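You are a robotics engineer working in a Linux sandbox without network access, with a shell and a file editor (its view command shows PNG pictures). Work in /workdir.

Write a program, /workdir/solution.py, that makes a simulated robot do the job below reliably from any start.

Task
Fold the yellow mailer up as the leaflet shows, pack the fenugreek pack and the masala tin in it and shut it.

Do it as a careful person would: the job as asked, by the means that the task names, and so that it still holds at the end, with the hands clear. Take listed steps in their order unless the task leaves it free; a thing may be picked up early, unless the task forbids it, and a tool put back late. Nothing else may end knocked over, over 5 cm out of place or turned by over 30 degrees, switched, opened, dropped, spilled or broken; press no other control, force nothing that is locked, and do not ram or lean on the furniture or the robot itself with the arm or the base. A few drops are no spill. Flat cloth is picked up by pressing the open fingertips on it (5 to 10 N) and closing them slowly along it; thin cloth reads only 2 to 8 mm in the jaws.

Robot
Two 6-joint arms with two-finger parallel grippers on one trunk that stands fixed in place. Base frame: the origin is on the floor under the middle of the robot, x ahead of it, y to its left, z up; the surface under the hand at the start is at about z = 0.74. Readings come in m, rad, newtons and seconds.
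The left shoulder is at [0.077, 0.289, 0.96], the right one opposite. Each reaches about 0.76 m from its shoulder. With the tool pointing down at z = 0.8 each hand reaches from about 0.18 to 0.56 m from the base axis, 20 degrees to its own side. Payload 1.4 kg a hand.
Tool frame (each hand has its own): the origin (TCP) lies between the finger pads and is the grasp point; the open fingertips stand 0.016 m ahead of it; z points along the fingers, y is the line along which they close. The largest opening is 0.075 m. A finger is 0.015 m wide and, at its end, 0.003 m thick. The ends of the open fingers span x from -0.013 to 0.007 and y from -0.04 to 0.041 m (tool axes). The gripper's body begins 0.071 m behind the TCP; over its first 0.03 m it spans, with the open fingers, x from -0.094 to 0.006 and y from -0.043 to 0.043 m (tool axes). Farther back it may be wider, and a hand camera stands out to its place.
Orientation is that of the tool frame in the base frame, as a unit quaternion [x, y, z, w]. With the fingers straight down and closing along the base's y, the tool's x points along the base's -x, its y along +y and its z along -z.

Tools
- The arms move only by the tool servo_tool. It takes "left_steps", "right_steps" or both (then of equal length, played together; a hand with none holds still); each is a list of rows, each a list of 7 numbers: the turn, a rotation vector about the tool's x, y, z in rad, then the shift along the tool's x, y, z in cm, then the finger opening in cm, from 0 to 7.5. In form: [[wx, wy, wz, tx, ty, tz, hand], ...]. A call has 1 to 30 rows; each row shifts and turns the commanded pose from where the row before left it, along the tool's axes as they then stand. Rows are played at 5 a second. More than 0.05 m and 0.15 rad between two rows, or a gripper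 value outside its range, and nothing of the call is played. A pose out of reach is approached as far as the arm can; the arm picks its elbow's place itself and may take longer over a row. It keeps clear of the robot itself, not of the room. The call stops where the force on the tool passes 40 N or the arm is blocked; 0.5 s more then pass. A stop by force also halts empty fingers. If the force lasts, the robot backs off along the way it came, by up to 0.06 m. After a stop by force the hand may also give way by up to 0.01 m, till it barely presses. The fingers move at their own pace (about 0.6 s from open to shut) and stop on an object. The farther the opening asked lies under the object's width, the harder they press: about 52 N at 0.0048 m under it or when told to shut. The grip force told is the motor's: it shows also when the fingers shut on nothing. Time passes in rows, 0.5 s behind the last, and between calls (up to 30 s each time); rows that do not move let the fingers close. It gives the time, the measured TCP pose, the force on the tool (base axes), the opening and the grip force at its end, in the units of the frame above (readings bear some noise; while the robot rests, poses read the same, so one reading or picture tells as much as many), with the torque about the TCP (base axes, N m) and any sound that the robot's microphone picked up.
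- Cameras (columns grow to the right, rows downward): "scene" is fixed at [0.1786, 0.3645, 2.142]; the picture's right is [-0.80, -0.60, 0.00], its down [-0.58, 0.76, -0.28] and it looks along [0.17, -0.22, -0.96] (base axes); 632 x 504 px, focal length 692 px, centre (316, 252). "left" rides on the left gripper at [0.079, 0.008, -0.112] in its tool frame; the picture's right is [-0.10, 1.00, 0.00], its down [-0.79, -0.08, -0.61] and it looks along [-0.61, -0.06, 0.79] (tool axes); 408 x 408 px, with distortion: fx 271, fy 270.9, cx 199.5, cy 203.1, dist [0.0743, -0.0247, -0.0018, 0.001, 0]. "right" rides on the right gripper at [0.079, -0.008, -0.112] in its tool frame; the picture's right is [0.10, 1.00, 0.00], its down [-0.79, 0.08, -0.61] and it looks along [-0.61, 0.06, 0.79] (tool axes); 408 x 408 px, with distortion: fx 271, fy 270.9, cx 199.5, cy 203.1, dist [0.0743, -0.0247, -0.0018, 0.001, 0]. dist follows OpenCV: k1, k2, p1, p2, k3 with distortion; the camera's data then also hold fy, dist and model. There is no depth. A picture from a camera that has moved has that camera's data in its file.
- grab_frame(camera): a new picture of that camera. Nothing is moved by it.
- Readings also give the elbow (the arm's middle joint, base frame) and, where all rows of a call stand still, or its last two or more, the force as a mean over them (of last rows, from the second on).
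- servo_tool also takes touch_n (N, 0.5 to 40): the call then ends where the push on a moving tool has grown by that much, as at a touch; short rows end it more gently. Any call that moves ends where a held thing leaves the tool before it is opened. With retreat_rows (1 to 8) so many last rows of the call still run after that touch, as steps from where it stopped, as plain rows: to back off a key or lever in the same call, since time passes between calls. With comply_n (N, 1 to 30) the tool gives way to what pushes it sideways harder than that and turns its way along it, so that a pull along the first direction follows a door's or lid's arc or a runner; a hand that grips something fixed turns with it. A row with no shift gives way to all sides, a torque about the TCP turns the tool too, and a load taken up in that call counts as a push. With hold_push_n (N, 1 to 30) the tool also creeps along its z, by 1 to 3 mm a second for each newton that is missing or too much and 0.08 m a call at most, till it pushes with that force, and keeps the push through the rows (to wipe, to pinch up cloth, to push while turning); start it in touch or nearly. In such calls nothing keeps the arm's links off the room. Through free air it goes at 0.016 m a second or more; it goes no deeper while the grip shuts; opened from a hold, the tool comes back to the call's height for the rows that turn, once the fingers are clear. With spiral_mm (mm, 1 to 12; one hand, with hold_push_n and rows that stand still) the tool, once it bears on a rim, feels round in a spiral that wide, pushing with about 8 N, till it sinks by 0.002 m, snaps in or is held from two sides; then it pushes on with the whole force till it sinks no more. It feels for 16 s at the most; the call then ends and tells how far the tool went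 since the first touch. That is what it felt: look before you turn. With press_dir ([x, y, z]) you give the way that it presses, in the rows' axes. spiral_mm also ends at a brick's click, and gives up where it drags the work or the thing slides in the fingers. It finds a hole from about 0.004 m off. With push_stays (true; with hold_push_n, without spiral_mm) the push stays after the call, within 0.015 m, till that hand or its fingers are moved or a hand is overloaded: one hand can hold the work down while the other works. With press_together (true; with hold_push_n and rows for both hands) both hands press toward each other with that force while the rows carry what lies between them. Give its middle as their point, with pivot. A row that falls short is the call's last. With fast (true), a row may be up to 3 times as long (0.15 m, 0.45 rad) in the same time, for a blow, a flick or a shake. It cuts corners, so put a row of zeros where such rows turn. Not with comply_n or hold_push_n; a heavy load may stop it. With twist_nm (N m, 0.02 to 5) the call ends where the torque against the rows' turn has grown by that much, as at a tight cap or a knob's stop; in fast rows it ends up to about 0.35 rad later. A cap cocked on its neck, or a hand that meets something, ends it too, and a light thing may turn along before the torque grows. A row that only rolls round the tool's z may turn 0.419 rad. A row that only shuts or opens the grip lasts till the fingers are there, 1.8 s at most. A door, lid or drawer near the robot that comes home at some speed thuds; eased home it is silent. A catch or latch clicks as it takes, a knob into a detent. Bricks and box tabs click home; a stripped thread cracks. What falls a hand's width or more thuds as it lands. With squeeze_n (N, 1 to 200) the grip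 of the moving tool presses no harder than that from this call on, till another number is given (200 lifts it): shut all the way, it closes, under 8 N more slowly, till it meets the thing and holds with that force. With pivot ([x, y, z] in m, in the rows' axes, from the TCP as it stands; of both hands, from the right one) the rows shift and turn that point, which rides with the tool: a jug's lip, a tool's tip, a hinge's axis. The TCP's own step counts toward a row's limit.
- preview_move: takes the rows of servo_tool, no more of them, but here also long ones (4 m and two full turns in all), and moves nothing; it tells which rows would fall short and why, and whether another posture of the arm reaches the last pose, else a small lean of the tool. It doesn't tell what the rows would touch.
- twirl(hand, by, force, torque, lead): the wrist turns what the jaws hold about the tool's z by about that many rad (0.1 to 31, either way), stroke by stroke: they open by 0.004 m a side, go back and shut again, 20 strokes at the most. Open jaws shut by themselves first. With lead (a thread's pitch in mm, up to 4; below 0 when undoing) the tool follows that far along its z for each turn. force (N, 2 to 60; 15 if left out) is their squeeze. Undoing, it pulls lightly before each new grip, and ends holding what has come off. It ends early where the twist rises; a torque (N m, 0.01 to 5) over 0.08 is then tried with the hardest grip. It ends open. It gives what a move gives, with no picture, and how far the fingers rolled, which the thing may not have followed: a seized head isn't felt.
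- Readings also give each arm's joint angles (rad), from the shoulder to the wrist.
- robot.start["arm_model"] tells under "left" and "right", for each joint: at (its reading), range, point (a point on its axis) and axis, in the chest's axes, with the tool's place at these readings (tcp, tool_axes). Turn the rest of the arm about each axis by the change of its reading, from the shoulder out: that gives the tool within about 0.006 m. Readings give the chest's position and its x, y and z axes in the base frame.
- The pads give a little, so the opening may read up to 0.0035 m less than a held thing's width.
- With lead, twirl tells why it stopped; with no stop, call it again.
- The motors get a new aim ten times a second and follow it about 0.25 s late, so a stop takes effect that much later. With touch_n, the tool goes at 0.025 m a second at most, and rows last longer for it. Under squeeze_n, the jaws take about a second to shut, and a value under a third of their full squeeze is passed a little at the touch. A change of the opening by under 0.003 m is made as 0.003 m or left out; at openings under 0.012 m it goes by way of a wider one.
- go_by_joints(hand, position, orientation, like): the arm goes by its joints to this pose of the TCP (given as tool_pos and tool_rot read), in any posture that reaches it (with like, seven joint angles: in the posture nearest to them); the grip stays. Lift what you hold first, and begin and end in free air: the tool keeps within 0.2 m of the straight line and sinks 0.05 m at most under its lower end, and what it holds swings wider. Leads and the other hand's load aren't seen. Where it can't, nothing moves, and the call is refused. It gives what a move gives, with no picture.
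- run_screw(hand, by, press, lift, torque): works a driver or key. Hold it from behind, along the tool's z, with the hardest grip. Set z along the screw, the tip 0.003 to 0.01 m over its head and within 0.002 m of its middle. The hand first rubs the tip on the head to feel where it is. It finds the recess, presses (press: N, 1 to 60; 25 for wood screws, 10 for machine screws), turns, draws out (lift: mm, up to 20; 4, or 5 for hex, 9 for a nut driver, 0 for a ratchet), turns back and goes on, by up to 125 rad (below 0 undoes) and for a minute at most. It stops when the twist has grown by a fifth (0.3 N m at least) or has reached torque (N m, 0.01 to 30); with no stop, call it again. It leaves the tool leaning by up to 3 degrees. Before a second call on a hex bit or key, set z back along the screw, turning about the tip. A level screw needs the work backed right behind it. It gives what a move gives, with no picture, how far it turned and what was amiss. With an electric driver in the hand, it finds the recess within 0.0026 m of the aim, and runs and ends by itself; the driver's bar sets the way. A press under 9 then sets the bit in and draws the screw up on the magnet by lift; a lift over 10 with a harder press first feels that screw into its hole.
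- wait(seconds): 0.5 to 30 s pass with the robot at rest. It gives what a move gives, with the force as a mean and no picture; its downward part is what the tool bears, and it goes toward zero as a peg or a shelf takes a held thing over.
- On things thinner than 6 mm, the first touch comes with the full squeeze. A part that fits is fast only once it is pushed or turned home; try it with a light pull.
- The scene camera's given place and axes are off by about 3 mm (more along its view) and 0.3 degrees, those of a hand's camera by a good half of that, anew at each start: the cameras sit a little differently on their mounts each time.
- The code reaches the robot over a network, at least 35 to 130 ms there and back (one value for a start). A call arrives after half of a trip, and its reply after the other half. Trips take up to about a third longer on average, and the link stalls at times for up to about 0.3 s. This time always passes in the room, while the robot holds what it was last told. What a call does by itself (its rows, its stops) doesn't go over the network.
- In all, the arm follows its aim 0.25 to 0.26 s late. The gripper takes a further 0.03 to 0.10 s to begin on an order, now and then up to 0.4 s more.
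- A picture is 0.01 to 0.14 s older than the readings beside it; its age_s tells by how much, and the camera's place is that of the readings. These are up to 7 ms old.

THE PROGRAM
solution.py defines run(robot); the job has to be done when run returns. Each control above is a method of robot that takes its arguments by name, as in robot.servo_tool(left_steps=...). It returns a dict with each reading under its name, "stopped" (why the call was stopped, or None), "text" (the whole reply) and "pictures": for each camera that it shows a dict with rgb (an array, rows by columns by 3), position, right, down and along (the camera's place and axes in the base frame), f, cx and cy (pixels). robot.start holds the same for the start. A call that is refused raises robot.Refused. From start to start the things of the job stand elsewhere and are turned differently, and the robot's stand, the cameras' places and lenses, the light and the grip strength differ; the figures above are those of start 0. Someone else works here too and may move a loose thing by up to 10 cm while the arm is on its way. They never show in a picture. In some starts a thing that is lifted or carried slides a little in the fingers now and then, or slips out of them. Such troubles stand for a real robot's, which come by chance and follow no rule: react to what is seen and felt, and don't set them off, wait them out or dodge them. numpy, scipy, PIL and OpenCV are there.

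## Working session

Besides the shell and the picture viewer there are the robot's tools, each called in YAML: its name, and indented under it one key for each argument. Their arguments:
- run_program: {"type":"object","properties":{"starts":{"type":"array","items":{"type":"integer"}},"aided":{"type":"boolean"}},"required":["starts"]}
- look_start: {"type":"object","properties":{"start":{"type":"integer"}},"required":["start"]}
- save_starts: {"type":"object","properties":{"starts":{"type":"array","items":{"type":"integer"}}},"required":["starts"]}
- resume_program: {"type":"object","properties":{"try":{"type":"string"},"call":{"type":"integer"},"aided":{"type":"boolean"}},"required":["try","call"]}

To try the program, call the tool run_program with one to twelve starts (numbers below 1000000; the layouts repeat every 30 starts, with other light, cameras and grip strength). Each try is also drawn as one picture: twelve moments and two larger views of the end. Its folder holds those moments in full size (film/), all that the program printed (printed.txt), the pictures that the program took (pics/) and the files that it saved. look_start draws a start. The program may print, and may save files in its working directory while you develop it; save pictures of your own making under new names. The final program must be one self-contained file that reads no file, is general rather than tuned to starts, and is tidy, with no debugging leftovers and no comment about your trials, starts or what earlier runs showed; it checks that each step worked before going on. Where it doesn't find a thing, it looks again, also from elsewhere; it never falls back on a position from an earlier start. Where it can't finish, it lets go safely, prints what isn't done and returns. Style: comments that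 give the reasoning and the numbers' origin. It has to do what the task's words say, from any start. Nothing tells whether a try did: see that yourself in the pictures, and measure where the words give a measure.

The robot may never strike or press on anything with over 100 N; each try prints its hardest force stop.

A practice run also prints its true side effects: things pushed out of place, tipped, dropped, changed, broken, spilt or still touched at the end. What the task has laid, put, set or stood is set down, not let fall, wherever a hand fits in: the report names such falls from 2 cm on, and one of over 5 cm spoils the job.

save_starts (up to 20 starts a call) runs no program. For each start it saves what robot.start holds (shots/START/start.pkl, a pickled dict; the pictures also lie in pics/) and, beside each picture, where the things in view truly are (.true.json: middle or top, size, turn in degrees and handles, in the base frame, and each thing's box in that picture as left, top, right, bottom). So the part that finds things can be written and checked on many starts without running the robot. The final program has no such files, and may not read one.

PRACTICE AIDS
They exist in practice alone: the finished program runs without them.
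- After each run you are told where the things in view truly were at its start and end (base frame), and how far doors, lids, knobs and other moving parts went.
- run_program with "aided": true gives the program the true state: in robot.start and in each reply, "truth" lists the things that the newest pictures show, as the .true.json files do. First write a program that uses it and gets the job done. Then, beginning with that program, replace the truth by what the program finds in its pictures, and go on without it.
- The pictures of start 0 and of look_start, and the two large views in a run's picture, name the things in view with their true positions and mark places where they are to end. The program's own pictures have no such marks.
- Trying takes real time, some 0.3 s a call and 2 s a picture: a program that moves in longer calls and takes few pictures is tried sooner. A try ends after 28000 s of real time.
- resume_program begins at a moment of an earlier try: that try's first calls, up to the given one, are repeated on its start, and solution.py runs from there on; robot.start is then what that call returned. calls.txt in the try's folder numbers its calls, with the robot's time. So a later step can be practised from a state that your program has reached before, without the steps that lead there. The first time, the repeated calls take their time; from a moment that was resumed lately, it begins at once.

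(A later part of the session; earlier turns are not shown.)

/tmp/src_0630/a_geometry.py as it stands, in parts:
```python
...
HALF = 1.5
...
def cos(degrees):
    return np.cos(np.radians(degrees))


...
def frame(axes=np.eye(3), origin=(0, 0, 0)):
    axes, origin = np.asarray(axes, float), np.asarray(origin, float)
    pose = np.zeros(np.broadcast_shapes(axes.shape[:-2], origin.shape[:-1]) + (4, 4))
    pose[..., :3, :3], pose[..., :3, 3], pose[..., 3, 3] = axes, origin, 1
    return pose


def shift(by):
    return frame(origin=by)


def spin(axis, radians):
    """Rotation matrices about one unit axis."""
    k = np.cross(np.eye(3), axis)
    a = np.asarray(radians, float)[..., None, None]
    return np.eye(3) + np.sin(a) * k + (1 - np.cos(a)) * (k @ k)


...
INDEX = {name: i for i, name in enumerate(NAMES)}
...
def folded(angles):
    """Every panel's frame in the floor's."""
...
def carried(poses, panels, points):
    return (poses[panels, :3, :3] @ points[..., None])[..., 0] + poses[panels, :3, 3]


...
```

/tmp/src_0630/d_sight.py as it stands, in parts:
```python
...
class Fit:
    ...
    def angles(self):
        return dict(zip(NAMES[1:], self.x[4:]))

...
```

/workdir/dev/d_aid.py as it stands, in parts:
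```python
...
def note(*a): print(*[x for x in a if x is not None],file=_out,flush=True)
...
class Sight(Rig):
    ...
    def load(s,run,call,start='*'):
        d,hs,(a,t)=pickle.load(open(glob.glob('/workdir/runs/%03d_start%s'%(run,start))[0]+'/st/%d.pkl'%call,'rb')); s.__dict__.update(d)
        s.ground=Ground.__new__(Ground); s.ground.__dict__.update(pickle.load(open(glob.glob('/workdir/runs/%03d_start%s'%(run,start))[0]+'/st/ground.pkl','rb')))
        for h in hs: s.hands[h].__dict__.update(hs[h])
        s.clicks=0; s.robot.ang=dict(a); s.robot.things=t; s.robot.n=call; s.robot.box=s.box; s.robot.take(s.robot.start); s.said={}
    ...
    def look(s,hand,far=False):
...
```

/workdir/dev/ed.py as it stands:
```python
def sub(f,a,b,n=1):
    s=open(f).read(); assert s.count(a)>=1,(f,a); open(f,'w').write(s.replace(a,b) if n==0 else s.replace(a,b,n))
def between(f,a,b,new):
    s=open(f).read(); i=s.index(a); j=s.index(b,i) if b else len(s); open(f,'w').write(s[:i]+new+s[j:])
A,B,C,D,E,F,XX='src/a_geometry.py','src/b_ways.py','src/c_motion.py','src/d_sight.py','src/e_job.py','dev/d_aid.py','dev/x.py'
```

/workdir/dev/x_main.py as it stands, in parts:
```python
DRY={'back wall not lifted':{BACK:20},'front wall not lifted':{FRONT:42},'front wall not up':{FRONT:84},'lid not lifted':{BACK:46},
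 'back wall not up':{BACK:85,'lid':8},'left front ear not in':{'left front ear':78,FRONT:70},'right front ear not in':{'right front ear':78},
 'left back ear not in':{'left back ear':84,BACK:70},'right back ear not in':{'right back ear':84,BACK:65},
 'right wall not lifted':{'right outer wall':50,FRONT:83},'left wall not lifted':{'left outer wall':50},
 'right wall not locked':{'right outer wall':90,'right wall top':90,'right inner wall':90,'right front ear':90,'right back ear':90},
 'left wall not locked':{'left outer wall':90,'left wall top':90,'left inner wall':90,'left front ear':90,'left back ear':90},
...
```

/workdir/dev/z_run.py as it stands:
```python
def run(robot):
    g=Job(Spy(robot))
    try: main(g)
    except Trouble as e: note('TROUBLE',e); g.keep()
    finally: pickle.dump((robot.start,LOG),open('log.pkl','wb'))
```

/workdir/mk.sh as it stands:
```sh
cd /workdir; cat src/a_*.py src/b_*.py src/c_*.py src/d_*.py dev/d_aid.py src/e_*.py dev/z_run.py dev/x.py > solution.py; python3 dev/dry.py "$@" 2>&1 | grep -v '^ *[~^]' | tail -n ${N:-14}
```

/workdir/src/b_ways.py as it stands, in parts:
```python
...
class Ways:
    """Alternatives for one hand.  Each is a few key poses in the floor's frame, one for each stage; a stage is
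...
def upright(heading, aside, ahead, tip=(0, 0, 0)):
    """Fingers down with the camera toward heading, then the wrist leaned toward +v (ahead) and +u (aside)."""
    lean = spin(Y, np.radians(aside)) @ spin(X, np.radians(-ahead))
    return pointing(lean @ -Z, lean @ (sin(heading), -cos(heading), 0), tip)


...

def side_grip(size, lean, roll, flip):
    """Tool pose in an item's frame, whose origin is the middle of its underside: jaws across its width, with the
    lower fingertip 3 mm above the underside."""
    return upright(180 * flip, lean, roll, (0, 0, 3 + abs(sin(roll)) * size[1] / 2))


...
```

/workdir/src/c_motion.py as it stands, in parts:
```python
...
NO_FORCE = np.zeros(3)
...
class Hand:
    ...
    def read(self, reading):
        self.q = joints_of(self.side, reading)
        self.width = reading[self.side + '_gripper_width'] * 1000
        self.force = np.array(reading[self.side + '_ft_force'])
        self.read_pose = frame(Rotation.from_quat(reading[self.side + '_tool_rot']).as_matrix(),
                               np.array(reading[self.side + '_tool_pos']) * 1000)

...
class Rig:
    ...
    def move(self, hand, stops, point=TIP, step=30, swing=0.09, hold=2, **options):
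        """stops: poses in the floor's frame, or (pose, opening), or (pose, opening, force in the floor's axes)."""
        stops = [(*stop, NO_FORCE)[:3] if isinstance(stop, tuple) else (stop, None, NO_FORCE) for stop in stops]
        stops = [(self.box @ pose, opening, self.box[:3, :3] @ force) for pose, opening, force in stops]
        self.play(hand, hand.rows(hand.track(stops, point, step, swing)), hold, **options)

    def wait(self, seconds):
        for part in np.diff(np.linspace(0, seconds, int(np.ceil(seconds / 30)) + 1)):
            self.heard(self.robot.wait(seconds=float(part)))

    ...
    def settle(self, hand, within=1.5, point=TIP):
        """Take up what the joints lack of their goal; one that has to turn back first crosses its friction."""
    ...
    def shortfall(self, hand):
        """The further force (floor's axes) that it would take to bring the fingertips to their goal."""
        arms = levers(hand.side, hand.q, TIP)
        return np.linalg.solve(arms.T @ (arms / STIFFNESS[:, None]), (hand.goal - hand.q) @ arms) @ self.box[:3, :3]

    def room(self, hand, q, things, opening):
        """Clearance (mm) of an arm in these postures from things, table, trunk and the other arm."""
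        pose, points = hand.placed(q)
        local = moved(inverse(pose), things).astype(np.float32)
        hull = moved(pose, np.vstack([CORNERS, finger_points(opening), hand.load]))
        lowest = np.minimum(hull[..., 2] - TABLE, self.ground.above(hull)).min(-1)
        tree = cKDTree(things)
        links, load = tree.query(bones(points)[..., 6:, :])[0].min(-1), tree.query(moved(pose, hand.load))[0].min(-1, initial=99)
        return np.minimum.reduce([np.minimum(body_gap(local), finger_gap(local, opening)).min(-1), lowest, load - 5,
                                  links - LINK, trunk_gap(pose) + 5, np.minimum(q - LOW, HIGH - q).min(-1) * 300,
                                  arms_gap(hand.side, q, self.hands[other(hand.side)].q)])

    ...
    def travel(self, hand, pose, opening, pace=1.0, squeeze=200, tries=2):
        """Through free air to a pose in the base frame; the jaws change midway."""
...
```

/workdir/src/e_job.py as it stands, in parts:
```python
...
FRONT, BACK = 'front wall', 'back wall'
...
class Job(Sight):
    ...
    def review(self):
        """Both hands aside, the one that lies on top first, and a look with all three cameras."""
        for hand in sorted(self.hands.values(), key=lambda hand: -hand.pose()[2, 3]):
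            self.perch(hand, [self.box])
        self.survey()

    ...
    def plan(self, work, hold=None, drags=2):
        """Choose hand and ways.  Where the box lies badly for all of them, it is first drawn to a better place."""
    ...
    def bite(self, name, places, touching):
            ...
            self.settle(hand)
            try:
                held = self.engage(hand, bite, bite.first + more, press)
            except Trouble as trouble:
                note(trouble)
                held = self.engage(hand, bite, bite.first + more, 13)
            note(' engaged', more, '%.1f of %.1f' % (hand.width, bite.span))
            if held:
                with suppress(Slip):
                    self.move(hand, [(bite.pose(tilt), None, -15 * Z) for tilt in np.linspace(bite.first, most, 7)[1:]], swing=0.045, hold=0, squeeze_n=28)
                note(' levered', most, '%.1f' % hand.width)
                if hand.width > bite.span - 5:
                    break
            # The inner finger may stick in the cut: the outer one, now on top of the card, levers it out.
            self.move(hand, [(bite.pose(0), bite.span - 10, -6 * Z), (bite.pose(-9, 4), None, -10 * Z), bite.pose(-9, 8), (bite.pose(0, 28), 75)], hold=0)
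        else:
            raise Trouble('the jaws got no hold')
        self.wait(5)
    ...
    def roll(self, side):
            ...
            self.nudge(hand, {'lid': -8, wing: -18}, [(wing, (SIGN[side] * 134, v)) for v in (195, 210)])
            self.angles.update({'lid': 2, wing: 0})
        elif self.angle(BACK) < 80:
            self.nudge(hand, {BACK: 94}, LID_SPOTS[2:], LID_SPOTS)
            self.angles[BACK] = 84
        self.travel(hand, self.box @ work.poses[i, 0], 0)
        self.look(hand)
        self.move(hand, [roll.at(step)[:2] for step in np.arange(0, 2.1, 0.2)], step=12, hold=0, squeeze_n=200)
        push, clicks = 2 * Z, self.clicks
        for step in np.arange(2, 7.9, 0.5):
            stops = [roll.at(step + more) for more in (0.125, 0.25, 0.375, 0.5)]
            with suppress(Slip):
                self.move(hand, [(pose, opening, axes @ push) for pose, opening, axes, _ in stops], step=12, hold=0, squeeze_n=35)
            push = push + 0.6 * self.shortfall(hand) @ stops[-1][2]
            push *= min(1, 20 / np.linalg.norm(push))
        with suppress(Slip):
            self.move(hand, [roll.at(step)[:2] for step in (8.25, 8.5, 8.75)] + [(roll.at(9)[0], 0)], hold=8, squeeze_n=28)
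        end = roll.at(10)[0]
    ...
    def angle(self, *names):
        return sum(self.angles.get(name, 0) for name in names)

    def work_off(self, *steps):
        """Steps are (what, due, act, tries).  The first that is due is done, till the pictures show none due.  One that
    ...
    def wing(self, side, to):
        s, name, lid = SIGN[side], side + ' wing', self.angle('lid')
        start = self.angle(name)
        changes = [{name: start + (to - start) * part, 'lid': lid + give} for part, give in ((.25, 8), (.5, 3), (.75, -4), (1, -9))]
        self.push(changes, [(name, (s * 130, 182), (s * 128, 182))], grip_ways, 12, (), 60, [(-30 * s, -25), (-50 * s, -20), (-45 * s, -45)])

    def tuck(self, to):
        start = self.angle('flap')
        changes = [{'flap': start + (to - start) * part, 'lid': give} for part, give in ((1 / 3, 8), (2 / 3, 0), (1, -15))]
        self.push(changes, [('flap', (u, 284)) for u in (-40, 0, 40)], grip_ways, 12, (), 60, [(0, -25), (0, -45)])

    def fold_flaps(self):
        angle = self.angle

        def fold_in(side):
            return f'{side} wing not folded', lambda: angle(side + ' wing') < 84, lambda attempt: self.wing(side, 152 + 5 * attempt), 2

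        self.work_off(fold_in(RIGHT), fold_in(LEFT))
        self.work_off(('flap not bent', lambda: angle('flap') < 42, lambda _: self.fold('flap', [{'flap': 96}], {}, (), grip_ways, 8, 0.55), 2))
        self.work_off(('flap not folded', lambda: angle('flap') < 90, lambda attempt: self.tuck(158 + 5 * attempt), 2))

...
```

View /workdir/runs/081_start0/film.png

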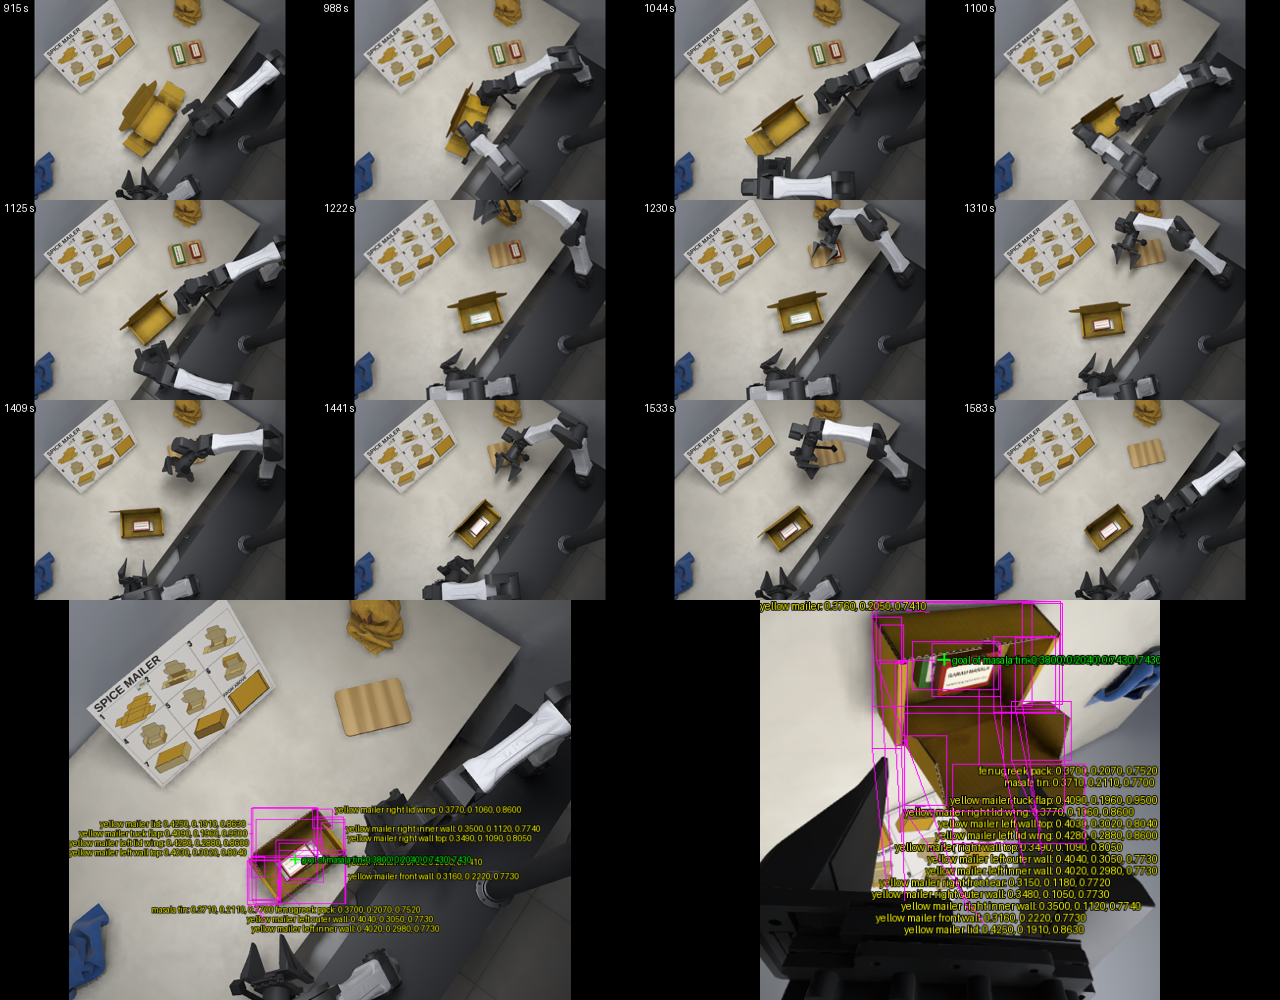

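```bash
cd /workdir && cp -r src /tmp/src_0740 && cat > /tmp/p1.py <<'EOF'
exec(open('dev/ed.py').read())
sub(B,"def side_grip(",'''class Astride:
    """Open jaws astride the ridge between lid and flap.  Keys: the angles of lid and flap; the rear fingertip's
    distance from the ridge and its gap to the lid; the same for the front fingertip and the flap."""

    def __init__(self, keys, angles, along, heading, aside):
        self.keys, self.angles, self.along, self.hand = np.array(keys, float), angles, along, upright(heading, aside, 0)

    def at(self, step):
        """Pose, opening, the flap's axes and state at a key, or between two."""
        lid, flap, back, off_lid, down, off_flap = (np.interp(step, range(len(self.keys)), column) for column in self.keys.T)
        state = {**self.angles, 'lid': lid, 'flap': flap}
        panels = folded(state)[[INDEX['lid'], INDEX['flap']]]
        rear, front = carried(panels, [0, 1], np.array([(self.along, 243 - back, -HALF - off_lid), (self.along, 243 + down, -HALF - off_flap)]))
        across = rear - front
        pose = shift((rear + front) / 2) @ frame(spin(X, np.arctan2(across[2], across[1]))) @ self.hand
        return pose, np.linalg.norm(across), panels[1, :3, :3], state


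def astride_ways(keys, angles):
    options = []
    for along in (-30, 0, 30):
        for heading in (0, 180):
            for aside in (-30, -20, -10, 0, 10, 20, 30):
                way = Astride(keys, angles, along, heading, aside)
                stops = [way.at(i) for i in range(len(keys))]
                options.append(([stops[0][0] @ shift(-25 * Z)] + [stop[0] for stop in stops], abs(along) / 80 + abs(aside) / 50, way))
    return Ways(options, [(angles, stops[0][1], ())] + [(state, opening, ('lid', 'flap', 'front wall')) for _, opening, _, state in stops])


def side_grip(''')
sub(C,"""    def room(self, hand, q""","""    def insist(self, hand, way, first, last, most, **options):
        \"\"\"Follow a way from one of its keys to another, half a key at a time, each time adding most of the force that
        was lacking.  That force turns with the card that is pushed.\"\"\"
        push = NO_FORCE
        for step in np.arange(first, last, 0.5):
            stops = [way.at(step + more) for more in (0.125, 0.25, 0.375, 0.5)]
            with suppress(Slip):
                self.move(hand, [(pose, opening, axes @ push) for pose, opening, axes, _ in stops], step=12, hold=0, **options)
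            push = push + 0.6 * self.shortfall(hand) @ stops[-1][2]
            push *= most / max(np.linalg.norm(push), most)

    def room(self, hand, q""")
between(E,"        push, clicks = 2 * Z, self.clicks\n","        with suppress(Slip):\n            self.move(hand, [roll.at(step)[:2] for step in (8.25","""        clicks = self.clicks
        self.insist(hand, roll, 2, 8, 20, squeeze_n=35)
""")
between(E,"    def tuck(self, to):","    def fold_flaps(",'''    def crimp(self, dwell):
        """The front finger folds the flap down past the rear one, and the jaws squeeze it flat against the lid.  With
        that grip the lid gets its own first bend."""
        lid, flap = self.angle('lid'), self.angle('flap')
        keys = [(lid, angle, -down * cos(angle) - off, spare, down, off) for angle, down, spare, off in (
            (flap, 44, 12, 8), (max(flap, 90), 43, 12, 0), (max(flap, 115), 41, 6, 0), (140, 39, 0, 0), (170, 38, 0, 0))]
        work = astride_ways(keys + [(52, *keys[-1][1:])], self.angles)
        hand, i, _ = self.plan(work)
        way = work.details[i]
        self.travel(hand, self.box @ work.poses[i, 0], way.at(0)[1])
        self.look(hand)
        self.move(hand, [way.at(0)[:2]], step=15)
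        self.settle(hand)
        self.insist(hand, way, 0, 4, 12, squeeze_n=30)
        self.move(hand, [(way.at(4)[0], 0, -4 * Z)], hold=4, squeeze_n=30)
        self.move(hand, [(way.at(step)[0], 0, -6 * Z) for step in np.linspace(4, 5, 9)], squeeze_n=30)
        self.wait(dwell)
        back = way.at(4.4)[0]
        self.move(hand, [(way.at(step)[0], 0, -3 * Z) for step in (4.8, 4.6, 4.4)], hold=0, squeeze_n=30)
        self.move(hand, [(back @ shift((0, 0, -part * 12)) , 20 + part * 50) for part in np.linspace(0, 1, 5)] + [back @ shift(-65 * Z)], hold=0, squeeze_n=200)
        self.review()

''')
between(E,"        self.work_off(('flap not folded'",None,'''        self.work_off(('flap not folded', lambda: angle('flap') < 101, lambda attempt: self.crimp(25 + 20 * attempt), 2))

    def shut(self):
        lid, flap, upright_at = self.angle('lid'), max(self.angle('flap'), 108), 90 - self.angle(BACK)
        keys = [(lid, self.angle('flap'), 22, 8, 28, 8), (max(45, lid), flap, 24, 0, 25, 0), (62, flap, 24, 0, 21, 0),
                (72, 104, 24, 0, 14, 0), (82, 95, 24, 0, 5, 12), (90 + upright_at, 90, 24, 0, -3, 18)]
        work = astride_ways(keys, self.angles)
        hand, i, _ = self.plan(work)
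        way, clicks = work.details[i], self.clicks
        self.travel(hand, self.box @ work.poses[i, 0], way.at(0)[1])
        self.look(hand)
        self.move(hand, [way.at(0)[:2]], step=15)
        self.settle(hand)
        for key in np.arange(0, 5, 0.5):
            with suppress(Slip):
                self.move(hand, [(*way.at(key + more)[:2], -min(key + more, 1) * 3 * Z) for more in (0.125, 0.25, 0.375, 0.5)], step=10, hold=0, squeeze_n=10)
        end = way.at(5)[0]
        for press in (8, 14, 20):
            if self.clicks == clicks:
                self.move(hand, [(end, None, -press * Z)], hold=4)
        self.wait(5)
        self.move(hand, [end, shift(15 * Z) @ end], step=4)
        self.move(hand, [shift(110 * Z) @ end], step=15)
        self.review()
''')
sub(E,"lambda: angle(side + ' wing') < 84, lambda attempt: self.wing(side, 152 + 5 * attempt), 2","lambda: angle(side + ' wing') < 80, lambda attempt: self.wing(side, 157 + 3 * attempt), 3")
sub(E,"[(name, (s * 130, 182), (s * 128, 182))]","[(name, (s * 139, 184), (s * 134, 184))]")
EOF
python3 /tmp/p1.py; cat > dev/x.py <<'EOF'
exec(open('/workdir/dev/x_main.py').read().split('def attempt')[0]); DRY['flap not folded']={'flap':104,'lid':27}
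def attempt(g,what,act,i):
    g.loud=True; act(i)
    if getattr(g,'dry',0): g.angles.update(DRY[what]); g.robot.ang.update(g.angles)
Job.attempt=attempt
def main(g):
    g.load(81,655,0)
    try: g.fold_flaps()
    except Trouble as e: note('TROUBLE',e)
    if g.angle('flap')>80: note('-- shut 0'); g.loud=True; g.shut()
EOF
N=40 sh mk.sh 0
```

```text
-- flap not bent 0
drag [ 376.  205. -106.] [ 480.  280. -105.]
plan 0.59 right room 6 [-40 -64 79 h-2 l-30,-3] [63 33 217 h33 l75,-3]
-- flap not folded 0
plan 1.91 left room 23 [0 25 211 h180 l-0,-12]
-- shut 0
TROUBLE the card leaves no room for the hand 130 s sim, 11 s cpu
```

```bash
cd /workdir; wc -l src/*.py dev/*.py; cat dev/x.py; cat mk.sh
```

```text
   300 src/a_geometry.py
   369 src/b_ways.py
   276 src/c_motion.py
   338 src/d_sight.py
   524 src/e_job.py
    39 dev/base0.py
    10 dev/brief.py
    19 dev/cal.py
    96 dev/card.py
   118 dev/d_aid.py
    17 dev/dry.py
    26 dev/e1.py
     9 dev/e2.py
    20 dev/e3.py
     5 dev/ed.py
    12 dev/f1.py
    43 dev/feas.py
    29 dev/fita.py
    30 dev/fitc.py
    24 dev/fitc2.py
    13 dev/fitc3.py
    14 dev/fitk.py
   140 dev/geo.py
    36 dev/kin0.py
    26 dev/lab.py
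    14 dev/lay.py
    22 dev/maps.py
    19 dev/ov.py
    28 dev/prim.py
    67 dev/rig1.py
    93 dev/rig2.py
   110 dev/rig3.py
   159 dev/rig4.py
   170 dev/rig5.py
    23 dev/show.py
     6 dev/t.py
    11 dev/top.py
    59 dev/vis0.py
    10 dev/x.py
    17 dev/x_main.py
    63 dev/x_roll.py
     5 dev/z_run.py
  3409 total
exec(open('/workdir/dev/x_main.py').read().split('def attempt')[0]); DRY['flap not folded']={'flap':104,'lid':27}
def attempt(g,what,act,i):
    g.loud=True; act(i)
    if getattr(g,'dry',0): g.angles.update(DRY[what]); g.robot.ang.update(g.angles)
Job.attempt=attempt
def main(g):
    g.load(81,655,0)
    try: g.fold_flaps()
    except Trouble as e: note('TROUBLE',e)
    if g.angle('flap')>80: note('-- shut 0'); g.loud=True; g.shut()
cd /workdir; cat src/a_*.py src/b_*.py src/c_*.py src/d_*.py dev/d_aid.py src/e_*.py dev/z_run.py dev/x.py > solution.py; python3 dev/dry.py "$@" 2>&1 | grep -v '^ *[~^]' | tail -n ${N:-14}
```

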